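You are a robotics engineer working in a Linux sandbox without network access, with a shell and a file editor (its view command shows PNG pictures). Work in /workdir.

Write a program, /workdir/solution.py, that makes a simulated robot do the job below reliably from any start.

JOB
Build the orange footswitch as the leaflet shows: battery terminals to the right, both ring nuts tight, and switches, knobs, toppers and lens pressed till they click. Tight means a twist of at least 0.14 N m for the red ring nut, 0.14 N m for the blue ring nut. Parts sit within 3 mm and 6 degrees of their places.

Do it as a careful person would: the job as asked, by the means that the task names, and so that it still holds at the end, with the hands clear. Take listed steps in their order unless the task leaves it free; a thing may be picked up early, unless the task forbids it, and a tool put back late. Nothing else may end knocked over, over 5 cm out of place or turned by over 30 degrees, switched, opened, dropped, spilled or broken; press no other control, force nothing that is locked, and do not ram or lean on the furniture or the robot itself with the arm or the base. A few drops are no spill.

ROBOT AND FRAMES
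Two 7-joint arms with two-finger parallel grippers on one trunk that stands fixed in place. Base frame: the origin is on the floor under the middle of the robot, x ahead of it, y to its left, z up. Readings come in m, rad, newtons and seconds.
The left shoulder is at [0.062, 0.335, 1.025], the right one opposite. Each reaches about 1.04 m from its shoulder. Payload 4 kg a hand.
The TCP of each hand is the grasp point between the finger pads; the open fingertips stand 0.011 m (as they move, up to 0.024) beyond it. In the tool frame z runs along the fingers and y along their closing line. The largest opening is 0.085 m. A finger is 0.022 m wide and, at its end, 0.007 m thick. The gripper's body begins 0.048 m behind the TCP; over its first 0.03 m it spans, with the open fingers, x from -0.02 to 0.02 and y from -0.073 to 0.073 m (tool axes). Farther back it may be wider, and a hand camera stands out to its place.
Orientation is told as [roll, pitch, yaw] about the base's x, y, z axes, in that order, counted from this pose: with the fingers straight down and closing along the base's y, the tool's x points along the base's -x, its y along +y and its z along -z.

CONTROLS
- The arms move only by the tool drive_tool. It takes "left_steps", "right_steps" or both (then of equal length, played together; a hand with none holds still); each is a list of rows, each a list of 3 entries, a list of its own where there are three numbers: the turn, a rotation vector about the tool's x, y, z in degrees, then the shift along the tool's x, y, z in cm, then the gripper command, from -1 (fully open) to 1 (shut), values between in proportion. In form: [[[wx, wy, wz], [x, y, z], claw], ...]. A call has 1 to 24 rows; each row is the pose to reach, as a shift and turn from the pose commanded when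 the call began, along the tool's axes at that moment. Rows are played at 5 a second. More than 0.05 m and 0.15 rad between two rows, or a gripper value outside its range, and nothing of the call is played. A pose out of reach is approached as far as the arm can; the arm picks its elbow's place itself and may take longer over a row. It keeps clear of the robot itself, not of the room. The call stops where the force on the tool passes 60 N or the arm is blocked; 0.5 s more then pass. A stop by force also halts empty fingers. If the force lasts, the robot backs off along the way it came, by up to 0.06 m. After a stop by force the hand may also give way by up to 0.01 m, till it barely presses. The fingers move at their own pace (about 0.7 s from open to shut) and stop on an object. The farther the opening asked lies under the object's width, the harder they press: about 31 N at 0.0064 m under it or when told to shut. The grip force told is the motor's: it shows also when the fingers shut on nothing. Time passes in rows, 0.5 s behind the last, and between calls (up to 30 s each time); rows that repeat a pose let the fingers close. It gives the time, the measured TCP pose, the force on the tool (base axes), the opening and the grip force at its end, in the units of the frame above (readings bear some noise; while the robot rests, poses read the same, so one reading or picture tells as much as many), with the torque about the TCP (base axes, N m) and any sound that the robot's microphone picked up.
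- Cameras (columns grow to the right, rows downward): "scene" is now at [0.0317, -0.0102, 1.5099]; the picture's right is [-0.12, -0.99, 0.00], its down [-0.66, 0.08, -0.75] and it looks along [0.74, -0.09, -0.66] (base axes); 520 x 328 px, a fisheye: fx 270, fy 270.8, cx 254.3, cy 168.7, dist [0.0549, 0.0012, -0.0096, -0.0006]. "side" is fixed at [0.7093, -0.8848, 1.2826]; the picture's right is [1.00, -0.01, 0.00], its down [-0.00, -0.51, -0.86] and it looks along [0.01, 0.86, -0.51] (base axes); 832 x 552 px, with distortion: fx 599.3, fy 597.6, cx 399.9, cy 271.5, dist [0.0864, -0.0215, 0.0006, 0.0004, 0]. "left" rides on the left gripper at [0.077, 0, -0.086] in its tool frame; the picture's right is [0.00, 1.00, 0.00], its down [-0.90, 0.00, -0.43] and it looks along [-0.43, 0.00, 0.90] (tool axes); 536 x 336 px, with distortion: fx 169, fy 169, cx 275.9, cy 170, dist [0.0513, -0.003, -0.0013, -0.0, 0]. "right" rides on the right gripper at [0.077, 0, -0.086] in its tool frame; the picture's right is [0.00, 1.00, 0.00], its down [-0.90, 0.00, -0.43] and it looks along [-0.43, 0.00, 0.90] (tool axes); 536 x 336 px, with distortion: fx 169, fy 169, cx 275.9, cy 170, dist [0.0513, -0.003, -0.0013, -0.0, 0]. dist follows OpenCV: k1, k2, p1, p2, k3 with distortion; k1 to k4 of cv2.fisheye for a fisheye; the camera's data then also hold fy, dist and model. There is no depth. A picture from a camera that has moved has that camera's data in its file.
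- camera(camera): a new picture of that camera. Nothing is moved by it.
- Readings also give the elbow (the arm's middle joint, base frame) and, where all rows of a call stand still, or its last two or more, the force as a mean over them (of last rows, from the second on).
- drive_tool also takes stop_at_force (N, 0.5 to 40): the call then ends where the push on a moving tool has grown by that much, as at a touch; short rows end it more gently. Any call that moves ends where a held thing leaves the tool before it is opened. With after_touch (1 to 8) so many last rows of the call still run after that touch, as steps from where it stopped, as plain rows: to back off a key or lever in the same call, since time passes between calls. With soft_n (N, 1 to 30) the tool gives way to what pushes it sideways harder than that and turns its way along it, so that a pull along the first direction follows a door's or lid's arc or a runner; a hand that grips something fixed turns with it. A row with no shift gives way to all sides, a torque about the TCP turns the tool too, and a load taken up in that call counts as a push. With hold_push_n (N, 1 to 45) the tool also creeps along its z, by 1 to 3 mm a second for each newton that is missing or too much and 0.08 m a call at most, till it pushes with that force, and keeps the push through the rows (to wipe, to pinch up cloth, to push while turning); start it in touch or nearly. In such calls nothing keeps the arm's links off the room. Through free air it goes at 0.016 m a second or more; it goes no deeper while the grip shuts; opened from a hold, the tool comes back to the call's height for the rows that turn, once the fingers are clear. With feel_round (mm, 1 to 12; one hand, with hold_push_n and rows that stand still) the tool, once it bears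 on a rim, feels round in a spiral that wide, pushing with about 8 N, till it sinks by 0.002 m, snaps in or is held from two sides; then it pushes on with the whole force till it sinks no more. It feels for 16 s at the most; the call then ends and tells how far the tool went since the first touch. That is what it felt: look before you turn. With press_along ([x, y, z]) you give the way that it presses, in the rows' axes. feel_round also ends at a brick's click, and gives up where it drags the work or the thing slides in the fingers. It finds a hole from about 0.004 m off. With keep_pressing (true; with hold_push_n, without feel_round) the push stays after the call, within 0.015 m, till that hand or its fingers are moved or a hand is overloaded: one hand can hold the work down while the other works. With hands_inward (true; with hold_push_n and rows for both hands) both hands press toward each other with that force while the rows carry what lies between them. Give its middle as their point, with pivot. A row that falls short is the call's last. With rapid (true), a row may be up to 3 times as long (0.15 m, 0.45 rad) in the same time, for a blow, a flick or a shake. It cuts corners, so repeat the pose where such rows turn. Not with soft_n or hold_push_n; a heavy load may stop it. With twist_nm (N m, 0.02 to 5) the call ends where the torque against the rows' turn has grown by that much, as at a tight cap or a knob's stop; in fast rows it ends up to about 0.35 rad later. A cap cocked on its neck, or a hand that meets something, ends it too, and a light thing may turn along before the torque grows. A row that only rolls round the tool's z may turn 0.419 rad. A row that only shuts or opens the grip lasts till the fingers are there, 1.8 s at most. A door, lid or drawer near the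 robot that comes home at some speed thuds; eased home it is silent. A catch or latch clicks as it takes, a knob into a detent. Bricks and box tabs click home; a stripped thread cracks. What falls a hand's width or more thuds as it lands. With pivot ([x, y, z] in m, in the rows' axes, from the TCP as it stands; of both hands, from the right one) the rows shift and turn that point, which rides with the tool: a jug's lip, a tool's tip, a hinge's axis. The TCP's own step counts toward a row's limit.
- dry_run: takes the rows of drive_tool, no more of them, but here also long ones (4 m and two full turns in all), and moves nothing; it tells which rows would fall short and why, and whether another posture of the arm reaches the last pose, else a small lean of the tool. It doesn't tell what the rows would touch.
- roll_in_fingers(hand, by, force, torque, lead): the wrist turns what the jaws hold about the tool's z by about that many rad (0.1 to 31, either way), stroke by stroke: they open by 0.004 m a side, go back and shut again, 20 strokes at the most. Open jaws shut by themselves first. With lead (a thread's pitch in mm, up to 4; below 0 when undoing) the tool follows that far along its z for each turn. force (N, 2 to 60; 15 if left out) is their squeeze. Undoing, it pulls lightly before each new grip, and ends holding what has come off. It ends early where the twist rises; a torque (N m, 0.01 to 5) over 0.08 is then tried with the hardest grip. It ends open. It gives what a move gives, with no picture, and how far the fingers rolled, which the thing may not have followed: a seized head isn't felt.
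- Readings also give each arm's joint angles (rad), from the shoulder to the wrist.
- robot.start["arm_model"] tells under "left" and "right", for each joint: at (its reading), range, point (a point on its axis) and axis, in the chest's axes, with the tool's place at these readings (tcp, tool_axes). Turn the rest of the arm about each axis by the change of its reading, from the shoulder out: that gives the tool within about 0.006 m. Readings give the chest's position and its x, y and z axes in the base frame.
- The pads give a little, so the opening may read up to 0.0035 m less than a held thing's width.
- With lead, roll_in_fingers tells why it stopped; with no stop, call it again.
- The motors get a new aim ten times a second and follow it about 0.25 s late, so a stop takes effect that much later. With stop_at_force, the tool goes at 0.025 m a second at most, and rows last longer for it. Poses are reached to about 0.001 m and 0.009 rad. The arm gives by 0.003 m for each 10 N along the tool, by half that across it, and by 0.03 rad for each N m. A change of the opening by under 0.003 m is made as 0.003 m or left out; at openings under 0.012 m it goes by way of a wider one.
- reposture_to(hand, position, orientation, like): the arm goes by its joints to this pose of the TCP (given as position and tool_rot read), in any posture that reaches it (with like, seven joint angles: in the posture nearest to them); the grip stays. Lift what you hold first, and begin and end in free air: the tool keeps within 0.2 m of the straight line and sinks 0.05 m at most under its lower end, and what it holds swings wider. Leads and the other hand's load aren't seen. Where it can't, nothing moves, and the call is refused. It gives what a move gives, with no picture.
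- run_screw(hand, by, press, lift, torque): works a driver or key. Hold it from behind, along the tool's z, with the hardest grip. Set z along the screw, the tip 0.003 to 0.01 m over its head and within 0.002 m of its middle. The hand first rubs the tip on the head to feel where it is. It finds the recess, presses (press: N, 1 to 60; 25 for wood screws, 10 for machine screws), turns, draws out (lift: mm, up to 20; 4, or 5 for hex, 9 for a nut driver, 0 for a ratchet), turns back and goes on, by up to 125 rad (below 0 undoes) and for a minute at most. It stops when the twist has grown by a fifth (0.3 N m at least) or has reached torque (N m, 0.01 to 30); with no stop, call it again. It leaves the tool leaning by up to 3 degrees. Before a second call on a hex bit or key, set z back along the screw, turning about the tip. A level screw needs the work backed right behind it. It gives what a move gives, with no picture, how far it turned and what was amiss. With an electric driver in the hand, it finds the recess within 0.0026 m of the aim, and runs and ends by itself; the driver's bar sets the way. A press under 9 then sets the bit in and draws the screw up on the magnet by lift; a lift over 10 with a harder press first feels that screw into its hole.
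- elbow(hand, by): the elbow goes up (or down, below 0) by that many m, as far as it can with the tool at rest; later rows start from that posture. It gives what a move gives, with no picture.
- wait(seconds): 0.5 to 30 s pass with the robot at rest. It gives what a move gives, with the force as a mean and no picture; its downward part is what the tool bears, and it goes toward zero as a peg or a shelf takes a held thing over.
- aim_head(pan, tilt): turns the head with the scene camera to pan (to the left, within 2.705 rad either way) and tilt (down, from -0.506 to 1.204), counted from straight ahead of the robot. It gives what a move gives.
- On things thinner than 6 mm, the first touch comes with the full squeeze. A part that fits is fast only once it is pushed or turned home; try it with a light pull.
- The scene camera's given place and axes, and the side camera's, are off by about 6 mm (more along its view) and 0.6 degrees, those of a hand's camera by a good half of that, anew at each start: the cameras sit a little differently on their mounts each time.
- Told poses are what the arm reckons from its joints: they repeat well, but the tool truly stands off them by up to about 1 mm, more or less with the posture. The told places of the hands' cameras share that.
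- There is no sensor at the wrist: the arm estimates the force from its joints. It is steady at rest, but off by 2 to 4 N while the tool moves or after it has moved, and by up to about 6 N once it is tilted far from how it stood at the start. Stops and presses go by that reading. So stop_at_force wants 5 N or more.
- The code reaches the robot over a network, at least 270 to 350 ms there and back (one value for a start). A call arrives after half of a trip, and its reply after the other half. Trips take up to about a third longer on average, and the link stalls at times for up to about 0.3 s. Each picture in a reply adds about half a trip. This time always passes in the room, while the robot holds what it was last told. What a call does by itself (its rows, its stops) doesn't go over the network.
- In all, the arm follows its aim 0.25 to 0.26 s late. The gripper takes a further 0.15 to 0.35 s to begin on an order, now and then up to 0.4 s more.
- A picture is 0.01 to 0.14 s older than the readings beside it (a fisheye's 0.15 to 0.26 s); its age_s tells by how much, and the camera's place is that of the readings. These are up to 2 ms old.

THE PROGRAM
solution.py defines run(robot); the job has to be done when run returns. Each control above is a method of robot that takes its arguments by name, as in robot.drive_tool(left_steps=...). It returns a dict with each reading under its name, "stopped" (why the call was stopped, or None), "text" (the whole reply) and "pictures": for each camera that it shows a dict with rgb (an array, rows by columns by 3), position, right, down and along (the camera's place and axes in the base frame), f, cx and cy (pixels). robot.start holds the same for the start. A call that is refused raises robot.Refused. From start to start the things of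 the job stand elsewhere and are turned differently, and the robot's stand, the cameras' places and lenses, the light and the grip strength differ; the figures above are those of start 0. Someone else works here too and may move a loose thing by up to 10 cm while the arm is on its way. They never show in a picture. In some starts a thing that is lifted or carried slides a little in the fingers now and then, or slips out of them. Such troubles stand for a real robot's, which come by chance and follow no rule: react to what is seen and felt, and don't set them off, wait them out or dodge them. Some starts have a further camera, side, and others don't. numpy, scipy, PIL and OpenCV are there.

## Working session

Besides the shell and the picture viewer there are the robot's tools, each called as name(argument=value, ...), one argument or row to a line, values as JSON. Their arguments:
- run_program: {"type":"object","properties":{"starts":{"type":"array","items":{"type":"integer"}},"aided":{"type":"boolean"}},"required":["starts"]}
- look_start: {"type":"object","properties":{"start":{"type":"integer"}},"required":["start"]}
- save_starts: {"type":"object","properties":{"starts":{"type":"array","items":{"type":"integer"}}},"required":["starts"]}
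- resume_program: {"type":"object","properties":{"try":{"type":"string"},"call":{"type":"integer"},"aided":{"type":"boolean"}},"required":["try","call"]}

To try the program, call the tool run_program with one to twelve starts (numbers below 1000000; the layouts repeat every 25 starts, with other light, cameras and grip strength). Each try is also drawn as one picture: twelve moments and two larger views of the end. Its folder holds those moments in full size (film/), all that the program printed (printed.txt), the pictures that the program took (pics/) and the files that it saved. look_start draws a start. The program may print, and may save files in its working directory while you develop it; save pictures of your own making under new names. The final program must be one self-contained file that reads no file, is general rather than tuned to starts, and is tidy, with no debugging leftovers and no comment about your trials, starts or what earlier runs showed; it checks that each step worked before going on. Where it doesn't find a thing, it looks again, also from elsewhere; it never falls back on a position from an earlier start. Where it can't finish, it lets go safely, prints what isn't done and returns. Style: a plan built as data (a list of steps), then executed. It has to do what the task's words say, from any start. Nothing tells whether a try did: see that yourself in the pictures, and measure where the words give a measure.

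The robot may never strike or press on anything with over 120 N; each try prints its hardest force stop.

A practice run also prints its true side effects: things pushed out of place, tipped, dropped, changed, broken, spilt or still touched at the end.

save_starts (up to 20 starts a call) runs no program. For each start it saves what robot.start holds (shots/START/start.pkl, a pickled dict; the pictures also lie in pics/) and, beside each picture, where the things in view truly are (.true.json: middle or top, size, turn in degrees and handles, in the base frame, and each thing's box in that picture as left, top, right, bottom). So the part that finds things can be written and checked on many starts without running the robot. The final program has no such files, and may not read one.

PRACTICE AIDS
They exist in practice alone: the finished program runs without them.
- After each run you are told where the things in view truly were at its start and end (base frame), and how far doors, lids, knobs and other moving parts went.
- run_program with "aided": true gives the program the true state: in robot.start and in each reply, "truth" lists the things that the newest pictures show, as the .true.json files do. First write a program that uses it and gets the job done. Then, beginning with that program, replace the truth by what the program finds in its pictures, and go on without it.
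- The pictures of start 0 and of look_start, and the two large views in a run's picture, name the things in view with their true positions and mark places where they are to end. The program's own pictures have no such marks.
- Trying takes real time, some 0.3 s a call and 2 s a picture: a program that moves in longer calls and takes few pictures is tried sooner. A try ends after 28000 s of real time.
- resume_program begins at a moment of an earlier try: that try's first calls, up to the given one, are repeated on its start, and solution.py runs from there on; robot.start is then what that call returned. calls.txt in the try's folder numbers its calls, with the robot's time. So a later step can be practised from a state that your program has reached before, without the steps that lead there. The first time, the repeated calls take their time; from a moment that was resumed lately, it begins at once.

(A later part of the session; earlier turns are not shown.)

```bash
cd /workdir/dev; cat src/20_vision*
```

```text
# ------------------------------------------------------------------ the gripper

_LOOK = np.arcsin(0.4303)
MOUNT = pose([0.077, 0, -0.0864], np.array([[0, 1, 0], [-np.cos(_LOOK), 0, -np.sin(_LOOK)],
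                                            [-np.sin(_LOOK), 0, np.cos(_LOOK)]]).T)
WIDEST = 0.085


def tip_depth(width):
    """How far the fingertips stand beyond the TCP at this opening."""
    return np.sqrt(0.05715 ** 2 - (width / 2 - 0.0055) ** 2) - 0.0329


def finger_bodies(width):
    """Convex bodies that enclose the two fingers and the palm, in the tool frame."""
    w, tip = width / 2 / MM, tip_depth(width) / MM
    one = [box(22, (w, w + 7.5), (tip - 38, tip)),
           box(16, (w, w + 15), (tip - 45, tip - 12)),
           np.vstack([box(36, (w + 1, w + 22), (tip - 52, tip - 37)), box(39, (6, 22), (-85, -75)),
                      box(28, (w + 20, w + 32), (tip - 62, tip - 45)), box(28, (30, 64), (-95, -65))])]
    return one + [b * [1, -1, 1] for b in one] + [box(40, 76, (-95, -48))]


def pads(width):
    """The two finger pads as a shape in the tool frame; only their inner edges and tips show clearly."""
    w, tip = width / 2 / MM + 0.1, tip_depth(width) / MM + 0.9
    a = np.radians([0, 30, 60, 90])
    corner = np.c_[5.7 + 5.3 * np.cos(a), tip - 5.3 + 5.3 * np.sin(a)]
    x, z = np.vstack([[[11, tip - 25]], corner, corner[::-1] * [-1, 1], [[-11, tip - 25]]]).T
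    kind = Kind([Piece(np.vstack([np.c_[x, np.full(10, side * y), z] for y in (w, w + 6)]) * MM, "finger")
                 for side in (1, -1)])

    def clear(P):
        x, y, z = (P / MM).T
        return (z > tip - 24) & ((abs(y) < w + 0.01) & (x < 10.9) | (z > tip - 5.4) & (x > 5.6))

    return kind, clear


# ------------------------------------------------------------------ pictures

BENCH_HEIGHT = 0.757
BOARD_COLOUR = np.array([0.90, 0.73, 0.55])
# Hue from, hue to (degrees) and least saturation, once the board has been balanced to BOARD_COLOUR.
HUES = {"red": (-25, 16, 0.36), "orange": (13, 28, 0.55), "yellow": (38, 65, 0.52),
        "green": (62, 160, 0.17), "teal": (160, 198, 0.25), "blue": (196, 325, 0.24)}
DETAILS = {"cap", "hole", "busy", "recess"}


def ramp(x, at, width):
    return np.clip((x - at) / width + 0.5, 0, 1)


def to_hsv(rgb):
    hsv = cv2.cvtColor(np.asarray(rgb, np.float32).reshape(1, -1, 3), cv2.COLOR_RGB2HSV)
    return np.moveaxis(hsv.reshape(rgb.shape), -1, 0)


def likeness(rgb, colour):
    """How well each pixel fits the named colour, from 0 to 1."""
    hue, sat, val = to_hsv(rgb)
    if colour == "dark":
        return ramp(-val, -0.39, 0.16) * ramp(-sat * val, -0.17, 0.06)
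    if colour in ("finger", "hole"):
        return ramp(-val, -0.55, 0.45)
    if colour in ("white", "cap"):
        return ramp(-sat, -0.24, 0.14) * ramp(val, 0.55, 0.2)
    low, high, least = HUES[colour]
    # Shaded sides take on the board's tint: blue turns a dull purple, red turns brown.
    if colour == "blue":
        least = np.interp(hue, (235, 260), (least, 0.11))
    if colour == "red":
        high, least = np.interp(val, (0.3, 0.5), (21, high)), np.interp(wrap(hue, 360), (14, 19), (least, 0.58))
    off = np.abs(wrap(hue - (low + high) / 2, 360))
    return ramp(-off, -(high - low) / 2, 6) * ramp(sat, least, 0.14) * ramp(val, 0.07, 0.06)


def fill(image, points, value):
    """Paints the convex hull of the points."""
    hull = cv2.convexHull(np.clip(points, -4000, 4000).astype(np.float32))
    cv2.fillConvexPoly(image, np.round(hull * 8).astype(np.int32), value, shift=3)
    return image


def disc(radius):
    return cv2.getStructuringElement(cv2.MORPH_ELLIPSE, (2 * radius + 1,) * 2)


class Camera:
    """What is known of a hand camera: its true place on the tool and how it renders the board."""

    def __init__(self):
        self.mount, self.board = MOUNT, None


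class View:
    """A picture of a hand camera, freed of lens distortion and balanced on the board's colour."""

    def __init__(self, picture, camera, width):
        self.camera, self.width = camera, width
        self.focal = np.array([picture["f"], picture.get("fy", picture["f"])])
        self.centre = np.array([picture["cx"], picture["cy"]])
        axes = np.array([picture["right"], picture["down"], picture["along"]]).T
        self.tool = pose(picture["position"], turn(turn_of(axes))) @ inv(MOUNT)
        raw = np.asarray(picture["rgb"], np.float32) / 255
        self.size = np.array(raw.shape[1::-1])
        K = np.vstack([np.c_[np.diag(self.focal), self.centre], EZ])
        source = cv2.initUndistortRectifyMap(K, np.array(picture.get("dist", np.zeros(5)), float), None, K,
                                             tuple(self.size.tolist()), cv2.CV_32FC2)[0]
        raw = np.clip(cv2.remap(raw, source, None, cv2.INTER_CUBIC, borderMode=cv2.BORDER_REPLICATE), 0, 1)
        self.framed = ((source > 2) & (source < self.size - 3)).all(-1)
        self.free = self.framed & ~self.paint(finger_bodies(width), inv(camera.mount), 3)
        self.balance(raw)
        self.rgb = (raw * (BOARD_COLOUR / camera.board)).astype(np.float32)
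        self.maps = {}

    @property
    def eye(self):
        return self.tool @ self.camera.mount

    def balance(self, raw):
        """Follows how the camera renders the board, which takes up most of its first picture of the bench."""
        rows, cols = np.mgrid[2:self.size[1]:4, 2:self.size[0]:4].reshape(2, -1)
        x, y, _ = self.on_level(np.c_[cols, rows], BENCH_HEIGHT).T
        colours, bench = raw[rows, cols], self.free[rows, cols] & (x > 0.55) & (x < 0.83)
        if self.camera.board is None:
            self.camera.board = np.median(colours[bench & (abs(y) < 0.3)], 0)
        hue, sat, val = to_hsv(colours * (BOARD_COLOUR / self.camera.board))
        colours = colours[bench & (hue > 20) & (hue < 44) & (sat > 0.24) & (sat < 0.54) & (val > 0.35)]
        if len(colours) > 150:
            unclipped = colours[colours[:, 0] < 0.98]
            tints = unclipped if len(unclipped) > 60 else colours
            self.camera.board = np.median(tints / tints[:, 1:2], 0) * np.percentile(colours[:, 1], 60)

    def pixels(self, C):
        """Pixels of points given in the camera's frame."""
        return C[..., :2] / np.maximum(C[..., 2:], 0.004) * self.focal + self.centre

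    def project(self, X):
        return self.pixels(apply(inv(self.eye), X))

    def on_level(self, uv, z):
        eye = self.eye
        rays = np.c_[(uv - self.centre) / self.focal, np.ones(len(uv))] @ eye[:3, :3].T
        return eye[:3, 3] + rays * ((z - eye[2, 3]) / np.minimum(rays[:, 2], -1e-3))[:, None]

    def at(self, image, uv):
        """The image's values at these pixels; zero outside it."""
        inside = ((uv > -0.5) & (uv < self.size - 0.5)).all(-1)
        cols, rows = np.moveaxis(np.round(np.where(inside[..., None], uv, 0)).astype(int), -1, 0)
        return image[rows, cols] * inside

    def paint(self, bodies, place, grow):
        """Mask of convex bodies whose frame has this place in the camera's frame."""
        mask = np.zeros(self.size[::-1], np.uint8)
        for corners in bodies:
            fill(mask, self.pixels(apply(place, corners)), 1)
        return cv2.dilate(mask, disc(grow)) > 0

    def map(self, colour):
        """Each pixel's likeness to a colour, to fine detail ("busy"), or to a dark recess in red or blue."""
        if colour not in self.maps:
            smooth = cv2.GaussianBlur(self.rgb, (0, 0), 0.6)
            if colour == "busy":
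                level = np.log(smooth.max(-1) + 0.1)
                slope = np.hypot(cv2.Sobel(level, -1, 1, 0), cv2.Sobel(level, -1, 0, 1)) / 8
                self.maps[colour] = ramp(cv2.blur(slope, (3, 3)), 0.05, 0.06)
            elif colour == "recess":
                coloured = np.maximum(self.map("red"), self.map("blue"))
                level = smooth.max(-1) * coloured
                filled = cv2.morphologyEx(level, cv2.MORPH_CLOSE, disc(6))
                self.maps[colour] = cv2.dilate(ramp(1 - level / (filled + 0.02), 0.14, 0.16), disc(1)) * coloured
            else:
                self.maps[colour] = likeness(smooth, colour)
        return self.maps[colour]

    def sample(self, uv):
        return cv2.remap(self.rgb, uv.astype(np.float32), None, cv2.INTER_LINEAR, borderMode=cv2.BORDER_REPLICATE)


# ------------------------------------------------------------------ matching shapes to pictures

class Sight:
    """How a shape should appear in a view. `place` is its pose in the camera's frame.

    Only the pixels in `free` count, and only the points of the shape that `clear` accepts.
    """

    def __init__(self, view, kind, place, free, clear=None):
        self.view, self.kind, self.place, self.free, self.clear = view, kind, place, free, clear
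        self.colours = [None] + [{"recess": kind.colour, "busy": None, "hole": None}.get(p.colour, p.colour)
                                 for p in kind.pieces]

    def pixels(self, P):
        return self.view.pixels(apply(self.place, P))

    def draw(self):
        """The window that holds the shape, its magnification, and the number of the piece at each place."""
        view, pieces = self.view, self.kind.pieces
        outlines = [self.pixels(p.corners) for p in pieces]
        margin = 2 + 0.005 * view.focal[0] / max(self.place[2, 3], 0.05)
        corners = np.vstack(outlines)
        low = np.clip(corners.min(0) - margin, 0, view.size - 2).astype(int)
        high = np.clip(corners.max(0) + margin, low + 2, view.size).astype(int)
        zoom = int(np.clip(150 // (high - low).max(), 1, 4))
        labels = np.zeros((high - low)[::-1] * zoom, np.uint8)
        eye = inv(self.place)[2, 3]

        def distance(n):
            z = pieces[n].corners[:, 2]
            return max(z.min() - eye, eye - z.max(), 0)

        def inset(uv):
            uv = (uv - low + 0.5) * zoom - 0.5
            outward = uv - uv.mean(0)
            return uv - 0.45 * outward / (np.linalg.norm(outward, axis=1, keepdims=True) + 1e-9)

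        for n in sorted(range(len(pieces)), key=distance, reverse=True):
            fill(labels, inset(outlines[n]), n + 1)
            if pieces[n].bore:
                near, far = (fill(np.zeros_like(labels), inset(self.pixels(ring)), 1) for ring in self.kind.bores[n])
                labels[(near & far) > 0] = 0
        return np.s_[low[1]:high[1], low[0]:high[0]], zoom, labels

    def tally(self):
        """Areas in pixels: where drawing and picture share the shape's colour, where either has it,
        where details are drawn, and where they are found."""
        window, _, labels = self.draw()
        free, own = self.free[window], self.kind.colour

        def share(chosen):
            image = cv2.LUT(labels, np.r_[chosen, np.zeros(256 - len(chosen))].astype(np.float32))
            return cv2.resize(image, free.shape[::-1], interpolation=cv2.INTER_AREA)

        drawn = cv2.GaussianBlur(share([c == own for c in self.colours]), (3, 3), 0.6) * free
        seen = self.view.map(own)[window] * free
        sums = np.array([(drawn * seen).sum(), (drawn ** 2 + seen ** 2 - drawn * seen).sum(), 0, 0])
        for detail in {p.colour for p in self.kind.pieces} & DETAILS:
            drawn = share([False] + [p.colour == detail for p in self.kind.pieces]) * free
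            sums[2:] += drawn.sum(), (drawn * self.view.map(detail)[window]).sum()
        return sums

    def rim(self, corners, spacing=1.5):
        """Points along the outline of a convex body, with their pixels and outward normals."""
        uv = self.pixels(corners)
        tails = cv2.convexHull(uv.astype(np.float32), returnPoints=False)[:, 0]
        heads = np.roll(tails, -1)
        sides = uv[heads] - uv[tails]
        lengths = np.linalg.norm(sides, axis=1) + 1e-9
        ends = np.cumsum(np.minimum(lengths, 600))
        along = np.arange(spacing / 2, ends[-1], max(spacing, ends[-1] / 250))
        k = np.searchsorted(ends, along)
        t = 1 - (ends[k] - along) / np.minimum(lengths, 600)[k]
        P = corners[tails[k]] + t[:, None] * (corners[heads[k]] - corners[tails[k]])
        return P, self.pixels(P), np.c_[sides[k, 1], -sides[k, 0]] / lengths[k, None]

    def borders(self):
        """Yields the visible borders of each colour: the colour, points, pixels, and normals out of it."""
        window, zoom, labels = self.draw()
        low, colours = np.array([window[1].start, window[0].start]), np.array(self.colours, object)

        def label(uv):
            cols, rows = np.clip(np.round((uv - low + 0.5) * zoom - 0.5), 0, np.array(labels.shape[::-1]) - 1).astype(int).T
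            return labels[rows, cols]

        for n, piece in enumerate(self.kind.pieces):
            for corners, sense in [(piece.corners, 1)] + [(ring, -1) for ring in self.kind.bores[n]]:
                P, uv, normal = self.rim(corners)
                normal = normal * sense
                inner, outer = label(uv - normal), label(uv + normal)
                keep = (inner == n + 1) & (colours[inner] != colours[outer]) & (apply(self.place, P)[:, 2] > 0.02)
                keep &= self.view.at(self.free, uv + 2 * normal) & self.view.at(self.free, uv - 2 * normal)
                if self.clear:
                    keep &= self.clear(P)
                if self.colours[n + 1] is None:
                    colour, normal, keep = self.kind.colour, -normal, keep & (colours[outer] == self.kind.colour)
                else:
                    colour = self.colours[n + 1]
                if keep.any():
                    yield colour, P[keep], uv[keep], normal[keep]

    def match(self, reach):
        """Seeks each border in the picture, up to `reach` pixels off.

        Returns a row of point, pixel and normal for each find, and how many points were tried.
        """
        steps = np.arange(-reach - 2.5, reach + 2.6, 0.5)
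        k = np.arange(5, len(steps) - 5)
        finds, tried = [np.zeros((0, 7))], 0
        for colour, P, uv, normal in self.borders():
            profile = self.view.sample(uv[:, None] + steps[:, None] * normal[:, None])
            sums = np.cumsum(np.c_[np.zeros(len(P)), likeness(profile, colour)], 1)
            drop = ((sums[:, k] - sums[:, k - 4]) - (sums[:, k + 5] - sums[:, k + 1])) / 4
            best = np.argmax(drop * (1 - 0.3 * (steps[k] / reach) ** 2), 1)
            rows, near = np.arange(len(P)), k[best][:, None] + np.arange(-3, 4)
            slope = ((profile[rows[:, None], near + 1] - profile[rows[:, None], near - 1]) ** 2).sum(-1)
            weight = slope ** 2 * np.array([0.2, 0.6, 1, 1, 1, 0.6, 0.2]) + 1e-12
            edge = uv + ((weight * steps[near]).sum(1) / weight.sum(1))[:, None] * normal
            finds.append(np.c_[P, edge, normal][(drop[rows, best] > 0.4) & self.view.at(self.free, edge)])
            tried += len(P)
        return np.vstack(finds), tried


def score(sights):
    """How well the pictures show the shape: about 0.9 for a match, 0 for nothing."""
    shared, either, detailed, found = sum(sight.tally() for sight in sights) + np.zeros(4)
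    return shared / (either + 10) + 0.2 * (found - 0.4 * detailed) / (detailed + 0.02 * either + 1)


def fit(sights, spread, reaches=(5, 3, 2), worth=np.inf):
    """Finds the numbers x for which the borders of sights(x) lie on the pictures' edges.

    `spread` tells how far each number may be from zero, and all edges together count as `worth`
    measurements at most. Returns x and the share of the borders that lies on an edge.
    """
    spread = np.asarray(spread, float)
    x, share = np.zeros(len(spread)), 0.0
    for reach in reaches:
        finds, tried = zip(*[sight.match(reach) for sight in sights(x)])
        if sum(map(len, finds)) < 8:
            return x, 0.0

        def misses(x):
            return np.concatenate([((sight.pixels(f[:, :3]) - f[:, 3:5]) * f[:, 5:]).sum(1)
                                   for sight, f in zip(sights(x), finds)])

        r = misses(x)
        J = np.stack([(misses(x + 1e-5 * e) - r) / 1e-5 for e in np.eye(len(x))], 1)
        step = np.zeros(len(x))
        for _ in range(6):
            weight = min(worth / len(r), 1) / (1 + ((r + J @ step) / (0.25 * reach)) ** 2)
            step = -np.linalg.solve(J.T @ (J * weight[:, None]) + np.diag(spread ** -2),
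                                    J.T @ (weight * r) + x / spread ** 2)
        x = x + step
        share = float((np.abs(r + J @ step) < 1.0).sum() / sum(tried))
    return x, share
```

```bash
cd /workdir/dev; cat src/25_scene*
```

```text
# ------------------------------------------------------------------ where things are

AREA = np.array([[0.42, -0.76], [1.02, 0.76]])
FOUND = 0.6


class Relief:
    """Heights over the table, in cells of a millimetre."""

    def __init__(self, cells):
        self.cells = cells

    def index(self, X):
        return (X[..., :2] - AREA[0]) / MM

    def at(self, X):
        i = np.clip(np.round(self.index(X)), 0, np.array(self.cells.shape) - 1).astype(int)
        return self.cells[i[..., 0], i[..., 1]]

    def under(self, X):
        """Heights of the cells that the hull of these points covers."""
        low = np.maximum(self.index(X).min(0).astype(int), 0)
        part = self.cells[low[0]:low[0] + 220, low[1]:low[1] + 220]
        covered = part[fill(np.zeros(part.shape, np.uint8), (self.index(X) - low)[:, ::-1], 1) > 0]
        return covered if covered.size else self.at(X)

    def plus(self, bodies):
        cells = self.cells.copy()
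        for X in bodies:
            low = np.maximum(self.index(X).min(0).astype(int) - 1, 0)
            high = np.maximum(self.index(X).max(0).astype(int) + 2, 0)
            part = cells[low[0]:high[0], low[1]:high[1]]
            if part.size:
                np.maximum(part, fill(np.zeros_like(part), (self.index(X) - low)[:, ::-1], X[:, 2].max()), out=part)
        return Relief(cells)

    def rest(self, kind, P):
        """The pose that a shape sinks into from P."""
        for _ in range(2):
            X = apply(P, kind.skin)
            arm, gap = X - P[:3, 3], self.at(X) - X[:, 2]
            near = gap > gap.max() - 0.02
            sink = linprog([1, 0, 0], -np.c_[np.ones(len(X)), arm[:, 1], -arm[:, 0]][near], -gap[near],
                           bounds=[(None, None), (-0.25, 0.25), (-0.25, 0.25)]).x
            P = nudged(P, [0, 0, sink[0], sink[1], sink[2], 0])
        return P

    def widened(self, by):
        return Relief(cv2.dilate(self.cells, disc(by)))


class Thing:
    """A part of the footswitch. `views` are the close pictures that show it where it lies now, and `trace` is
    where it last was, for when its pose isn't known."""

    def __init__(self, name, kind):
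        self.name, self.kind = name, kind
        self.pose, self.views, self.trace, self.mounted = None, [], None, False

    def bodies(self):
        return [apply(self.pose, piece.corners) for piece in self.kind.pieces]

    def forget(self):
        if self.pose is not None:
            self.trace = self.pose[:3, 3]
        self.pose, self.views, self.mounted = None, [], False


def find_plate(view):
    """The plate's pose from its red and its blue socket, or None."""
    spots = []
    for colour in BUSHINGS:
        _, _, stats, middles = cv2.connectedComponentsWithStats(((view.map(colour) > 0.5) & view.free).astype(np.uint8))
        spots.append(view.on_level(middles[1:][stats[1:, 4] > 60], BENCH_HEIGHT + 0.016))
    poses = [pose([*(red + blue)[:2] / 2, BENCH_HEIGHT], turn(heading(blue - red) * EZ))
             for red, blue in itertools.product(*spots) if abs(np.linalg.norm(blue - red) - 0.136) < 0.015]
    scores = [score([Sight(view, PLATE, inv(view.eye) @ P, view.free)]) for P in poses]
    return poses[np.argmax(scores)] if max(scores, default=0) > FOUND else None


def calibrate(views, plate):
    """Fits a camera's place on its tool, and the plate's pose, to the finger pads and the sockets."""
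    fingers = [pads(view.width) for view in views]

    def unknowns(x):
        return nudged(MOUNT, x[:6]), nudged(plate, np.r_[x[6:9], 0, 0, x[9]])

    def sights(x):
        mount, P = unknowns(x)
        return ([Sight(v, kind, inv(mount), v.framed, clear) for v, (kind, clear) in zip(views, fingers)]
                + [Sight(v, PLATE, inv(v.tool @ mount) @ P, v.free) for v in views])

    x, share = fit(sights, [4 * MM] * 3 + [0.01] * 5 + [3 * MM, 0.05], (12, 8, 5, 3, 2, 2))
    return (*unknowns(x), share)


def slide(P, sights, reaches=(6, 4, 3, 2)):
    """Fits a pose to its sights by sliding and turning it on the level."""
    def moved(x):
        return nudged(P, [x[0], x[1], 0, 0, 0, x[2]])

    return moved(fit(lambda x: sights(moved(x)), [0.01, 0.01, 0.3], reaches)[0])


def leading(kind, poses, rating, most):
    """The best rated of these poses of a shape that differ from each other in how it is turned or how high it lies."""
    chosen = []
    for value, P in sorted(((rating(P), P) for P in poses), key=first, reverse=True):
        if value < 0.2 or len(chosen) == most:
            break
        if all(kind.apart(P, Q) > 0.7 or abs(Q[2, 3] - P[2, 3]) > 9 * MM for Q in chosen):
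            chosen.append(P)
    return chosen


class Scene:
    """The bench: the plate in its jig, the parts, and the cloth that lies about.

    `mirages` lists the kinds and points where a find didn't stand a closer look.
    """

    def __init__(self, plate, things):
        self.plate, self.things, self.mirages = plate, things, []
        self.level = plate[2, 3]
        table = Relief(np.full(np.round((AREA[1] - AREA[0]) / MM).astype(int), self.level - TABLE_DROP, np.float32))
        self.ground = table.plus([apply(plate, corners) for corners in [BOARD] + FIXTURES])
        self.cloth = table

    def bodies(self, things):
        return [X for thing in things if thing.pose is not None for X in thing.bodies()]

    def support(self, thing):
        """What the thing may lie on."""
        return self.ground.plus(self.bodies(t for t in self.things if t.mounted and t is not thing))

    def obstacles(self, thing=None):
        """All that is hard, except this thing."""
        return self.ground.plus(self.bodies(t for t in self.things if t is not thing))

    def clutter(self, floor=0.0):
        """All that a moving arm keeps well clear of, and a floor at this height."""
        return Relief(np.maximum(np.maximum(self.obstacles().cells, self.cloth.cells), np.float32(floor))).widened(12)

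    def mosaic(self, colour, views, X):
        """The colour's mean likeness at the points X over the views."""
        total, weights = np.zeros(X.shape[:-1]), np.full(X.shape[:-1], 1e-3)
        for view in views:
            C = apply(inv(view.eye), X)
            uv = view.pixels(C)
            weight = view.at(view.free, uv) * (C[..., 2] > 0.03) * (0.2 / np.linalg.norm(C, axis=-1)) ** 2
            total += weight * view.at(view.map(colour), uv)
            weights += weight
        return total / weights

    def grid(self, step):
        x, y = (np.arange(low, high, step) for low, high in AREA.T)
        return np.stack(np.broadcast_arrays(x[:, None], y, 0.0), -1)

    def find_cloth(self, views):
        """Cloth reaches as high as every view shows its colour."""
        X = self.grid(4 * MM)
        heights = np.full(X.shape[:2], self.level - TABLE_DROP, np.float32)
        solid = np.ones(heights.shape, bool)
        for z in self.level + np.arange(-0.008, 0.07, 0.012):
            solid &= self.mosaic("teal", views, X + z * EZ) > 0.6
            heights[solid] = z + 0.008
        heights = cv2.morphologyEx(cv2.medianBlur(heights, 3), cv2.MORPH_CLOSE, np.ones((5, 5)))
        self.cloth = Relief(cv2.resize(heights, self.ground.cells.shape[::-1], interpolation=cv2.INTER_NEAREST))

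    def patches(self, kinds, views, support):
        """The middles of the patches on the bench that have the colour of these kinds and are not yet known."""
        step, X = 2 * MM, self.grid(2 * MM)
        X[..., 2] = support.at(X) + max(np.mean([k.middle + STAND_HEIGHT * bool(k.stand) for k in kinds]), 5 * MM)
        mask = self.mosaic(kinds[0].colour, views, X) > 0.28
        mask &= (X[..., 0] > 0.485) & (X[..., 0] < 0.97) & (self.cloth.at(X) < self.level)
        known = self.bodies(t for t in self.things if not t.mounted or t.kind.colour == kinds[0].colour)
        known += [apply(self.plate, p.corners) for p in PLATE.pieces if p.colour == kinds[0].colour]
        mask &= Relief(np.zeros_like(support.cells)).plus(known).widened(3).at(X) == 0
        gap = np.ones((7, 7) if kinds[0].radius > 0.025 and kinds[0].spins == 1 else (3, 3))
        mask = cv2.morphologyEx(mask.astype(np.uint8), cv2.MORPH_CLOSE, gap)
        count, labels = cv2.connectedComponents(mask)
        sizes = [np.ptp(k.pieces[0].corners, axis=0) for k in kinds]
        least, most = 0.15 * min(s[0] * s[1] for s in sizes), 3 * max(s.max() for s in sizes)
        middles = []
        for n in np.flatnonzero(np.bincount(labels.ravel(), minlength=count) * step ** 2 > least)[1:]:
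            middle, sides, _ = cv2.minAreaRect((X[labels == n][:, :2] / MM).astype(np.float32))
            if min(sides) > 4 and max(sides) * MM < most:
                middles.append(np.r_[middle, 0] * MM)
        return middles

    def unhidden(self, view, thing, at):
        """The pixels of the view that can tell of a thing at this point."""
        eye, masked = view.eye, []
        for other in self.things:
            if other is thing or other.pose is None or np.linalg.norm(other.pose[:3, 3] - at) > 0.1 + other.kind.radius:
                continue
            for X in other.bodies():
                in_front = np.linalg.norm(X - eye[:3, 3], axis=1).min() < np.linalg.norm(at - eye[:3, 3])
                if other.kind.colour == thing.kind.colour or in_front and X[:, 2].max() > at[2]:
                    masked.append(X)
        masked += [apply(self.plate, p.corners) for p in PLATE.pieces if p.colour == thing.kind.colour]
        here, there = apply(inv(self.plate), [at, at + 0.03 * unit(eye[:3, 3] - at)])
        if here[2] < 0 and (np.clip(there, BOARD[0], BOARD[7]) == there)[:2].all():
            masked.append(apply(self.plate, np.clip(here + box(60, 60, 60), BOARD[0], BOARD[7])))
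        return view.free & ~view.paint(masked, inv(eye), 1)

    def witness(self, thing, at, views, most=5):
        """A function that gives the sights of the thing in a pose, in the views that show this point best."""
        def distance(view):
            return np.linalg.norm(view.eye[:3, 3] - at)

        around = at + min(thing.kind.radius, 0.02) * np.array([[0, 0, 0], EX, -EX, EY, -EY])
        seeing = [v for v in views if v.at(v.free, v.project(around)).sum() >= 3 and distance(v) < 0.45]
        chosen = [(v, inv(v.eye), self.unhidden(v, thing, at)) for v in sorted(seeing, key=distance)[:most]]
        return lambda P: [Sight(view, thing.kind, back @ P, free) for view, back, free in chosen]

    def settle(self, kind, P, sights, support):
        """Fits a guessed pose, both as resting and freely; returns the better one with its score."""
        reach = int(np.clip(kind.radius / 0.007, 5, 12))
        resting = slide(P, sights, (reach, 4, 3, 2))
        around = apply(resting, kind.corners)[:, None] + barrel((2 + 0.25 * kind.radius / MM, 0), sides=4)
        even = np.ptp(support.under(around.reshape(-1, 3))) < MM or bool(kind.stand)
        if not even:
            resting = slide(support.rest(kind, resting), sights, (reach, 4, 2))
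        x, _ = fit(lambda x: sights(nudged(resting, x)), [0.006] * 3 + [0.2] * 3, (reach, 4, 3, 2))
        free = nudged(resting, x)
        return max((score(sights(resting)), resting), (score(sights(free)) - (0.1 if even else 0.02), free), key=first)

    def best_pose(self, thing, middle, views, support, again=True):
        """Tries the ways in which the thing can lie about a point; returns the best score and pose."""
        kind, middle = thing.kind, middle * [1, 1, 0]
        near = support.under(middle + barrel((2 * min(kind.radius, 0.03) / MM, 0), sides=8))
        levels = [z for z in np.unique(near) if np.mean(near == z) > 0.1]
        levels += [self.level + STAND_HEIGHT] * bool(kind.stand)
        sights = self.witness(thing, middle + (max(levels, default=self.level) + kind.middle) * EZ, views)
        guesses = []
        for level, up in itertools.product(levels, kind.rests):
            R = turn(swing(up, EZ))
            for yaw in np.arange(0, 360 / (kind.spins if abs(up[2]) > 0.99 else 1), 15) * DEG:
                guesses.append(pose(middle + (level - kind.lowest(R)) * EZ, turn(yaw * EZ) @ R))

        def rating(P):
            return score(sights(P)[:3]) - kind.steady * (P[2, 2] < 0.8)

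        if kind.spins == 1:
            guesses = [shifted(P, shift * kind.radius * P[:3, 0] * [1, 1, 0]) @ spun(flip)
                       for P in leading(kind, guesses, rating, 6)
                       for shift, flip in itertools.product(np.linspace(-0.8, 0.8, 13), (0, np.pi))]
        results = [self.settle(kind, P, sights, support) for P in leading(kind, guesses, rating, 5)]
        value, P = max([(0.0, None)] + [(value - kind.steady * (P[2, 2] < 0.8), P) for value, P in results], key=first)
        if again and value > 0.4 and np.linalg.norm(P[:2, 3] - middle[:2]) > 3 * MM:
            return max((value, P), self.best_pose(thing, P[:3, 3], views, support, False), key=first)
        return value, P

    def search(self, views):
        """Looks in the views for all things whose place isn't known: in all together, then in each by itself."""
        support = self.support(None)
        for colour in ("orange", "green", "red", "blue", "yellow", "dark", "white"):
            tried = []
            for group in [views] + [[view] for view in views[::-1]] * (len(views) > 1):
                lost = [t for t in self.things if t.pose is None and t.kind.colour == colour]
                if lost:
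                    middles = [m for m in self.patches([t.kind for t in lost], group, support)
                               if all(np.linalg.norm(m - old) > 8 * MM for old in tried)]
                    tried += middles
                    self.assign(lost, middles, views, support)

    def assign(self, lost, middles, views, support):
        """Lets things of one colour compete for its patches."""
        results = {kind: [self.best_pose(t, m, views, support) for m in middles]
                   for kind, t in {t.kind: t for t in lost}.items()}
        scores = np.array([[value for value, _ in results[t.kind]] for t in lost]).reshape(len(lost), -1)
        if DEBUG > 1 and middles: print(np.round(np.array(middles)[:, :2], 3).tolist(), [t.name for t in lost], scores.round(2).tolist())  #DBG
        for row, col in zip(*linear_sum_assignment(np.maximum(scores, FOUND), maximize=True)):
            thing, P = lost[row], results[lost[row].kind][col][1]
            taken = [t.pose[:3, 3] for t in lost if t.pose is not None]
            taken += [point for kind, point in self.mirages if kind is thing.kind]
            if scores[row, col] > FOUND and all(np.linalg.norm(point - P[:3, 3]) > 0.012 for point in taken):
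                thing.pose = P
                self.note_stand(thing)

    def note_stand(self, thing):
        foot = thing.pose[2, 3] - thing.kind.middle
        if abs(foot - self.ground.at(thing.pose[:3, 3]) - STAND_HEIGHT) < 3 * MM:
            place = pose(thing.pose[:3, 3], self.plate[:3, :3])
            self.ground = self.ground.plus([apply(place, corners) for corners in thing.kind.stand])
DEBUG = False  #DBG
```

```bash
cd /workdir/dev; cat src/30_arm* src/40_planner*
```

```text
# ------------------------------------------------------------------ the arms

FINGERS_DOWN = np.diag([-1.0, 1.0, -1.0])
UPPER_ARM, FOREARM, WRIST_TO_TCP = 0.4208, 0.3144, 0.3095
WORK_REACH, TRAVEL_REACH = 0.728, 0.733
# The room to the left of the plate: how far off the wall is, and the nearest corner of the shelf on it.
WALL, SHELF = 0.74, np.array([0.22, 0.51, 1.33])
# The push that makes a part click (N).
PUSH = 37
# The ring nuts: their thread's pitch and length, and the twist they get (N m), safely over the 0.14 asked for.
PITCH, THREAD, TWIST = 1 * MM, 6.5 * MM, 0.25


def tool_axes(yaw):
    """Axes of a tool with its fingers down; at a yaw of zero its camera is on the robot's side."""
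    return turn(yaw * EZ) @ FINGERS_DOWN


def approach(T):
    """The way out for open fingers: upward, but along the pads."""
    return unit(EZ - T[2, 1] * T[:3, 1])


def between(start, goal, step, turns=0):
    """Tool poses on the straight way from start to goal, with so many full turns added to its roll."""
    lean, shift = swing(start[:3, 2], goal[:3, 2]), goal[:3, 3] - start[:3, 3]
    roll = heading((turn(lean) @ start[:3, :3]).T @ goal[:3, 0]) + 2 * np.pi * turns
    count = int(np.ceil(max(np.linalg.norm(shift) / step, np.hypot(np.linalg.norm(lean), roll) / 0.14, 1)))
    return [pose(start[:3, 3] + f * shift, turn(f * lean) @ start[:3, :3] @ turn(f * roll * EZ))
            for f in np.arange(1, count + 1) / count]


class Setback(Exception):
    """Something didn't go as planned; the step may be tried again."""


class Link:
    """The robot, its latest readings, and whether the last telling sound was that of a part clicking home."""

    def __init__(self, robot):
        self.robot, self.readings, self.clicked = robot, dict(robot.start), False

    def call(self, control, **arguments):
        try:
            reply = getattr(self.robot, control)(**arguments)
        except self.robot.Refused as refusal:
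            raise Setback(f"a call was refused: {refusal}") from refusal
        self.readings.update(reply)
        for sound in re.findall("click|snap|pop", " ".join(re.findall("heard:.*", reply["text"]))):
            self.clicked = sound != "pop"
        return reply


class Load:
    """A thing in the fingers: its pose in the tool frame, its width when it sits square between the pads,
    and the tool's pose where it was taken. `sag` is the room that it gets in case it swings down in the grip."""

    def __init__(self, thing, held, width, origin):
        self.thing, self.held, self.width, self.origin = thing, held, width, origin
        self.sag = 0.5 * max(thing.kind.radius - 0.02, 0)


class Arm:
    """One arm. Its poses are those that its camera's data imply, which the readings miss by `bias`.

    `aim` is the pose last commanded, and `plate` is where this arm sees the plate.
    """

    def __init__(self, link, hand):
        self.link, self.hand, self.side = link, hand, 1 if hand == "left" else -1
        self.camera, self.plate = Camera(), pose([0.7, 0, BENCH_HEIGHT])
        self.shoulder = np.array(link.readings["chest position"]) + [0.060, 0.330 * self.side, 0]
        self.bias = np.zeros(3)
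        self.aim, self.opening, self.load, self.parked = self.tool, self.width, None, False

    def read(self, name):
        return self.link.readings[f"{self.hand}_{name}"]

    @property
    def tool(self):
        R = Rotation.from_euler("xyz", self.read("tool_rot")).as_matrix() @ FINGERS_DOWN
        return pose(self.read("position") + self.bias, R)

    @property
    def width(self):
        return float(self.read("width"))

    @property
    def roll(self):
        """The last joint's angle, growing with the tool's yaw."""
        return -self.side * self.read("joint angles")[6]

    def posture(self, T):
        """For tool poses T and a raised elbow: the elbow, the wrist, and the last joint's angle."""
        wrist = T[..., :3, 3] - WRIST_TO_TCP * T[..., :3, 2]
        far = np.linalg.norm(wrist - self.shoulder, axis=-1, keepdims=True)
        out = (wrist - self.shoulder) / far
        cos = np.clip((UPPER_ARM ** 2 + far ** 2 - FOREARM ** 2) / (2 * UPPER_ARM * far), -1, 1)
        elbow = self.shoulder + UPPER_ARM * (cos * out + np.sqrt(1 - cos ** 2) * unit(EZ - out * out[..., 2:]))
        forearm = wrist - elbow
        return elbow, wrist, np.arctan2((forearm * T[..., :3, 1]).sum(-1), (forearm * T[..., :3, 0]).sum(-1))

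    def reaches(self, T, reach=WORK_REACH):
        """Whether the arm can work at these poses, clear of its limits, the room and the other arm."""
        elbow, wrist, roll = self.posture(T)
        far, forearm, z = np.linalg.norm(wrist - self.shoulder, axis=-1), unit(wrist - elbow), T[..., :3, 2]
        straight = (forearm * z).sum(-1)
        folded = (unit(np.cross(np.cross(elbow - self.shoulder, forearm), forearm)) * z).sum(-1)
        to_shelf = np.linalg.norm(np.maximum((elbow - SHELF - self.plate[1, 3] * EY) * [1, -1, -1], 0), axis=-1)
        aside = wrist[..., 1] - self.plate[1, 3]
        return ((far < reach) & (far > 0.42) & (straight < 0.92) & (straight > -0.3) & (folded > -0.1)
                & (abs(roll) < 2.65) & (to_shelf > 0.13) & (aside < WALL - 0.13) & (self.side * aside > -0.2))

    def within_reach(self, T, reach=TRAVEL_REACH):
        """T, drawn toward the shoulder as far as needed."""
        span = T[:3, 3] - WRIST_TO_TCP * T[:3, 2] - self.shoulder
        level = np.hypot(*span[:2])
        excess = level - np.sqrt(max(reach ** 2 - span[2] ** 2, 0.04))
        return shifted(T, -max(excess, 0) / level * span * [1, 1, 0])

    def route(self, start, goal, step):
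        """Poses from the present posture to the goal, rolling the way round that the last joint allows."""
        path = between(start, goal, step)
        joint = np.unwrap(self.posture(np.array([start] + path))[2])
        end = joint[-1] + 2 * np.pi * np.round((self.roll - joint[0]) / (2 * np.pi))
        if abs(end) < np.pi or abs(joint[-1] - joint[0]) < 0.3:
            return path
        return between(start, goal, step, np.sign(end))

    def play(self, path, opening=None, late=0, **options):
        """Plays the poses as rows, with a new opening `late` rows on. Returns why the arm stopped early, or None."""
        for done in range(0, len(path), 22):
            rows, back = [], inv(self.aim)
            for n, T in enumerate(path[done:done + 22], done):
                if opening is not None and n >= late:
                    self.opening = opening
                step, claw = back @ T, float(np.clip(1 - 2 * self.opening / 0.0853, -1, 1))
                rows.append([(turn_of(step[:3, :3]) / DEG).tolist(), (100 * step[:3, 3]).tolist(), claw])
            reply = self.link.call("drive_tool", **{f"{self.hand}_steps": rows}, **options)
            stopped = reply["stopped"] or "".join(re.findall("out of reach.*", reply["text"]))
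            self.aim = self.on_line(self.aim, T) if "row's line" in stopped else self.tool if stopped else T
            if self.load and (self.width < self.load.width - 4 * MM or "left the tool" in stopped):
                raise Setback(f"the {self.load.thing.name} slipped in the fingers")
            if stopped:
                return stopped
        return None

    def on_line(self, start, goal):
        """The pose on the straight way from start to goal that the tool has got to."""
        way = unit(goal[:3, 3] - start[:3, 3])
        return shifted(start, way * (way @ (self.tool - start)[:3, 3]))

    def move(self, path, opening=None, settle=0, late=0):
        """Moves through free air, and learns from where the tool ends how it follows its aim."""
        before, path = self.aim, [self.within_reach(T) for T in path]
        stopped = self.play(path + [path[-1]] * settle, opening, late)
        if stopped:
            raise Setback(f"the {self.hand} arm was stopped: {stopped}")
        miss = np.r_[self.tool[:3, 3] - self.aim[:3, 3], turn_of(self.tool[:3, :3] @ self.aim[:3, :3].T)]
        turned = np.linalg.norm(turn_of(before[:3, :3] @ self.aim[:3, :3].T)) > 2 * DEG
        trust = [0.4 if np.linalg.norm(miss[:3]) < 1.5 * MM else 0.9] * 3
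        trust += [0.9 if np.linalg.norm(miss[3:]) > 0.014 else 0.3 * turned] * 3
        self.aim = nudged(self.aim, miss * trust)

    def go(self, goal, opening=None, settle=0, step=0.045):
        self.move(self.route(self.aim, goal, step), opening, settle)

    def rise(self, distance):
        """Goes up slowly, along the pads, and gives up if something holds the hand back."""
        goal = self.within_reach(shifted(self.aim, distance * approach(self.aim)))
        if self.play(between(self.aim, goal, 5 * MM), stop_at_force=20):
            raise Setback(f"the {self.hand} hand is held back")

    def touch(self, goal, force, beyond=0.0, step=2.5 * MM):
        """Moves to the goal, and `beyond` under it, till it pushes with this force. Ends without a push,
        and returns how far the tool stays over the goal. An early stop counts only if it happens again."""
        for _ in range(2):
            stopped = self.play(between(self.aim, shifted(goal, -beyond * EZ), step), stop_at_force=force)
            if not stopped or self.tool[2, 3] - goal[2, 3] < 4 * MM:
                break
        if not stopped and self.tool[2, 3] - self.aim[2, 3] > 2 * MM:
            self.play([shifted(self.aim, (self.tool[2, 3] - self.aim[2, 3] - MM) * EZ)] * 2)
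        return self.tool[2, 3] - goal[2, 3]

    def push(self):
        self.touch(self.aim, PUSH, 0.016, 1.5 * MM)

    def feel_round(self, force):
        """Pushes down while feeling round for a way in."""
        self.play([self.aim] * 8, hold_push_n=force, feel_round=3, press_along=(-self.aim[2, :3]).tolist())

    def turn_nut(self, by):
        """Rolls a nut along its thread, till it is tight at most. Returns whether the twist got that high."""
        reply = self.link.call("roll_in_fingers", hand=self.hand, by=by, force=15, torque=TWIST,
                               lead=float(np.sign(by)) * PITCH / MM)
        self.aim = self.tool
        return "torque asked for" in (reply["stopped"] or "")

    def grip(self, opening):
        self.play([self.aim], opening)
        return self.width

    def raise_elbow(self):
        """Brings the elbow back up where it has wandered sideways."""
        if np.linalg.norm(self.posture(self.tool)[0] - self.read("elbow")) > 0.05:
            goal = self.aim
            self.link.call("elbow", hand=self.hand, by=0.2)
            self.aim = self.tool
            self.go(goal)

    def look(self):
        view = View(self.link.call("camera", camera=self.hand)["pictures"][self.hand], self.camera, self.width)
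        miss = view.tool[:3, 3] - self.tool[:3, 3]
        self.bias = self.bias + 0.7 * miss
        self.aim = shifted(self.aim, 0.7 * miss)
        return view

    def camera_over(self, point, yaw, height):
        """The tool pose that has the camera this high over the point."""
        R = tool_axes(yaw)
        return self.within_reach(pose(point + height * EZ - R @ MOUNT[:3, 3], R), WORK_REACH)



# ------------------------------------------------------------------ how to take things

# Points on the palm, the camera and the wrist. They lie too far apart to meet a thin obstacle unless it is widened.
BULK = np.vstack([skin(body, 18 * MM) for body in (
    finger_bodies(0)[-1], box((58, 98), 30, (-116, -78)), barrel((84, -95), (96, -190), sides=8))])


@functools.lru_cache(None)
def gripper_points(*openings):
    """Points on the whole gripper, with the fingers at these openings (mm)."""
    points = []
    for opening in openings:
        tip, link, knuckle = finger_bodies(opening * MM)[:3]
        near = np.vstack([skin(tip, 3.5 * MM), skin(link, 6 * MM)])
        points.append(near[near[:, 2] > tip_depth(opening * MM) - 0.022])
    points = np.vstack(points + [skin(knuckle, 9 * MM)])
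    return np.vstack([points, points * [1, -1, 1], BULK])


def overlap(T, points, relief):
    """How far each tool pose has to rise for these points of the tool to clear the relief."""
    rises = [np.zeros(0)]
    for done in range(0, len(T), 200):
        part = T[done:done + 200]
        X = points @ part[:, :3, :3].transpose(0, 2, 1) + part[:, None, :3, 3]
        rises.append((relief.at(X) - X[..., 2]).max(1))
    return np.concatenate(rises)


class Handling:
    """The grips for a kind of thing: tool poses in its frame, with the widths that the fingers meet.

    `across` lists the axes to close along and the widths there. With the thing upright, the
    fingertips stay `low` over its foot. It may be let go `slack` over its seat, and `drop` over
    the board when it is stood up. `risks` are the costs of the grips that a round thing may be squeezed out of.
    """

    def __init__(self, kind, across, low, tilts=(0, 7, 14, 22, 32), slack=1.5, drop=0):
        self.kind, self.slack, self.drop, grips = kind, slack * MM, drop * MM, []
        for axis, width in across:
            for y in (axis, -axis)[:1 if kind.spins > 1 else 2]:
                ups = [up for up in np.vstack([np.eye(3), -np.eye(3)]) if abs(up @ y) < 0.5 and self.lies_on(up)]
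                for up, tilt in itertools.product(ups, np.union1d(tilts, np.negative(tilts)) * DEG):
                    room = self.depth(up) - (low if up[2] > 0.5 else 2.5) * MM - 0.011 * abs(np.sin(tilt))
                    z = turn(tilt * y) @ -up
                    grips.append(self.grip(y, z, z * room / np.cos(tilt), width))
                for (a, b), lean in itertools.product(itertools.combinations(ups, 2), (24, 30, 37, 53, 60, 66)):
                    if abs(a @ b) < 0.5:
                        z = -(a * np.cos(lean * DEG) + b * np.sin(lean * DEG))
                        tip = sum(-up * (self.depth(up) - 1.5 * MM + self.drop * (up[2] > 0.5)
                                         - 0.011 * abs(np.cross(y, z) @ up)) for up in (a, b))
                        grips.append(self.grip(y, z, tip, width))
        self.tools, self.widths = (np.array(column) for column in zip(*grips))
        along = self.tools[:, :3, 2]
        bite = (self.tools[:, :3, 3] * along).sum(1) + tip_depth(self.widths * MM) + 0.7 * kind.middle * abs(along[:, 2])
        self.risks = np.maximum(4 - bite / MM, 0) ** 2 * (kind.spins == 24)

    def lies_on(self, up):
        return any(abs(up[2] - rest[2]) < 0.3 and (self.kind.spins > 1 or up @ rest > 0.9) for rest in self.kind.rests)

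    def depth(self, up):
        return -(self.kind.corners @ up).min()

    @staticmethod
    def grip(y, z, tip, width):
        return pose(tip - tip_depth(width * MM) * z, np.c_[np.cross(y, z), y, z]), width


# A pick, and the tool's pose at the seat if the thing can go there in this grip.
Move = collections.namedtuple("Move", "arm width pick place")
# The costs of one more move, and of mounting a thing straight from an uncertain pose.
MOVE_COST, DOUBT = 10, 30
# How much wider than a thing the fingers may open (mm), and how far they may be skewed against its sides (degrees).
SPARES, SKEWS = (12, 8, 5), (0, -7, 7, -14, 14, -20, 20, -26, 26)


class Planner:
    """Finds the cheapest chain of picks and placings that brings a step's part to its seat.

    Tool poses that resemble the `shunned` ones cost more. `stops` are the poses in which the part can be
    put down on the way, and `onward` tells what the rest of the chain costs from each.
    """

    def __init__(self, scene, arms, step, shunned):
        self.scene, self.arms, self.step, self.shunned = scene, arms, step, shunned
        self.handling, self.kind, self.here = step.handling, step.thing.kind, step.thing.pose
        self.hard = scene.obstacles(step.thing)
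        self.near, self.broad = self.hard.widened(3), self.hard.widened(10)
        self.stops, self.onward = None, None

    def costs(self, poses, rise, strain, headroom=0.05, skews=(0,), grips=None):
        """For each pose, arm and grip: the cost of having the tool there, and the tool's pose.

        The tool may stand `rise` higher than the grip asks. `strain` is the cost of leaning it,
        and the arm must be able to go `headroom` up from there.
        """
        tools, widths, risks = grips or (self.handling.tools, self.handling.widths, self.handling.risks)
        spins = np.array([spun(2 * np.pi * k / self.kind.spins) for k in range(self.kind.spins)])
        leans = np.array([pose(R=turn(skew * DEG * EX)) for skew in skews])
        tips = np.array([pose(EZ * (tip_depth(w * MM) - 0.008)) for w in widths])[:, None]
        variants = spins[None, :, None] @ (tools[:, None] @ tips @ leans @ np.linalg.inv(tips))[:, None]
        T = (poses[:, None, None, None] @ variants).reshape(len(poses), len(tools), -1, 4, 4)
        tilt = np.degrees(np.arccos(np.clip(-T[..., 2, 2], -1, 1)))
        cost = strain * tilt ** 2 + 0.03 * np.tile(np.square(skews), len(spins)) + 20 * T[..., 2, 1] ** 2
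        for bad in self.shunned:
            cost += 15 * ((np.linalg.norm(T[..., :3, :3] - bad[:3, :3], axis=(-2, -1)) < 0.5)
                          & (np.linalg.norm(T[..., :3, 3] - bad[:3, 3], axis=-1) < 0.04))
        sound = (tilt < 70) & (T[..., 2, 0] > -0.57) & (abs(T[..., 2, 1]) < 0.55)
        reached = np.zeros((len(self.arms),) + sound.shape, bool)
        for mask, arm in zip(reached, self.arms):
            raised = T[sound] + pose(headroom * EZ) - np.eye(4)
            mask[sound] = arm.reaches(T[sound]) & arm.reaches(raised, TRAVEL_REACH - MM)
        for width in np.unique(widths):
            chosen = reached.any(0) & (widths == width)[:, None]
            snug, wide = (gripper_points(width, width + spare) for spare in (SPARES[-1], SPARES[0]))
            need = np.maximum(overlap(T[chosen], snug, self.hard), overlap(T[chosen], BULK, self.broad))
            need = np.maximum(need + 0.5 * MM, 0)
            close, cloth = ((overlap(T[chosen], wide, r) + 0.5 * MM - need) / MM for r in (self.near, self.scene.cloth))
            cost[chosen] += np.where(need > rise, np.inf, need / MM) + np.clip(close, 0, 6) + 0.4 * np.clip(cloth, 0, 40)
            T[chosen, 2, 3] += need
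        cost = np.where(reached, cost + risks[:, None], np.inf)
        if len(poses) == 1:
            cost += [0.3 * abs(arm.posture(T)[2] - arm.roll) for arm in self.arms]
        best = T[np.arange(len(poses))[:, None], np.arange(len(tools)), cost.argmin(-1)]
        return cost.min(-1).transpose(1, 0, 2), best.transpose(1, 0, 2, 3, 4)

    def on_board(self, P, margin):
        """Whether there is only bare board under the thing in this pose, and so many mm around it."""
        around = apply(P, self.kind.corners)[:, None] + barrel((2 * margin, 0), sides=8)
        return abs(self.hard.under(around.reshape(-1, 3)) - self.scene.level).max() < MM

    def find_stops(self, goal):
        """Poses in which the thing can be put down on free parts of the board."""
        kind, scene = self.kind, self.scene
        spots = apply(scene.plate, [[x * MM, y * MM, 0] for x in range(-360, 361, 40) for y in (-118, -98, -75, 75)])
        detours = sum(np.linalg.norm(spots - P[:3, 3], axis=1) for P in (self.here, goal)) + abs(spots[:, 0] - 0.6)
        ups = [up for up in kind.rests if up[2] > 0.9 or abs(up[2]) < 0.3 and self.here[2, 2] < 0.7]
        axes = [scene.plate[:3, :3] @ turn(yaw * DEG * EZ) @ turn(swing(up, EZ))
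                for up in ups for yaw in np.arange(0, 360 / (kind.spins if up[2] > 0.9 else 1), 22.5)]
        stops, used = [], []
        for spot in spots[np.argsort(detours)]:
            if len(used) < 10 and all(np.linalg.norm(spot - other) > 0.05 for other in used):
                poses = [pose(spot - kind.lowest(R) * EZ, R) for R in axes]
                fitting = [P for P in poses if self.on_board(P, 15)]
                stops += fitting
                used += [spot] * bool(fitting)
        return np.array(stops).reshape(-1, 4, 4)

    def by_stops(self, goal, end):
        """For each arm and grip: the cost of going on to the seat by way of one or more stops."""
        self.stops = self.find_stops(goal)
        if not len(self.stops):
            return np.inf
        cost, _ = self.costs(self.stops, self.handling.drop + 1.5 * MM, 0.0015)
        way = 8 * sum(np.linalg.norm((self.stops - P)[:, :3, 3], axis=1) for P in (self.here, goal))
        via = np.inf
        for _ in range(3):
            self.onward = (cost + np.minimum(end, via)).min((1, 2)) + way + MOVE_COST
            via = (cost + self.onward[:, None, None]).min(0)
        return via

    def first_move(self, straight=True):
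        """The first move of the cheapest chain, if there is one. It leads `straight` to the seat only if allowed."""
        kind, here, goal = self.kind, self.here, self.step.seat(self.scene.plate)
        rise = max(0.3 * np.ptp(apply(here, kind.pieces[0].corners)[:, 2]), STAND_HEIGHT if kind.stand else 3 * MM)
        start, picks = (a[0] for a in self.costs(here[None], rise, 0.0015))
        end, places = (a[0] for a in self.costs(goal[None], self.handling.slack, 0.02, self.step.entry + 0.025))
        certain = here[2, 2] > 0.995 and self.on_board(here, 1)
        total = start + end + DOUBT * (not certain) + 1000 * (not straight)
        if not kind.stand and total.min() > min(start.min(), 5) + MOVE_COST:
            start, skewed = (a[0] for a in self.costs(here[None], rise, 0.0015, skews=SKEWS))
            roundabout = start + self.by_stops(goal, end)
            if roundabout.min() < total.min():
                total, picks, places = roundabout, skewed, np.full(total.shape, None)
        if not np.isfinite(total.min()):
            return None
        a, g = np.unravel_index(total.argmin(), total.shape)
        if DEBUG: print("plan cost", round(start[a, g], 1), round(total[a, g], 1), certain)  #DBG
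        return Move(self.arms[a], self.handling.widths[g], picks[a, g], places[a, g])

    def stop_for(self, arm):
        """Where best to put down the thing as it is held: its pose there, and the tool's."""
        grips = inv(arm.load.held)[None], np.array([round(arm.width / MM)]), np.zeros(1)
        cost, tools = (a[:, self.arms.index(arm), 0]
                       for a in self.costs(self.stops, self.handling.drop + 5 * MM, 0.0015, grips=grips))
        n = (cost + self.onward).argmin()
        if not np.isfinite(cost[n]):
            raise Setback(f"no place to put the {self.step.thing.name} down was found")
        return self.stops[n], tools[n]
```

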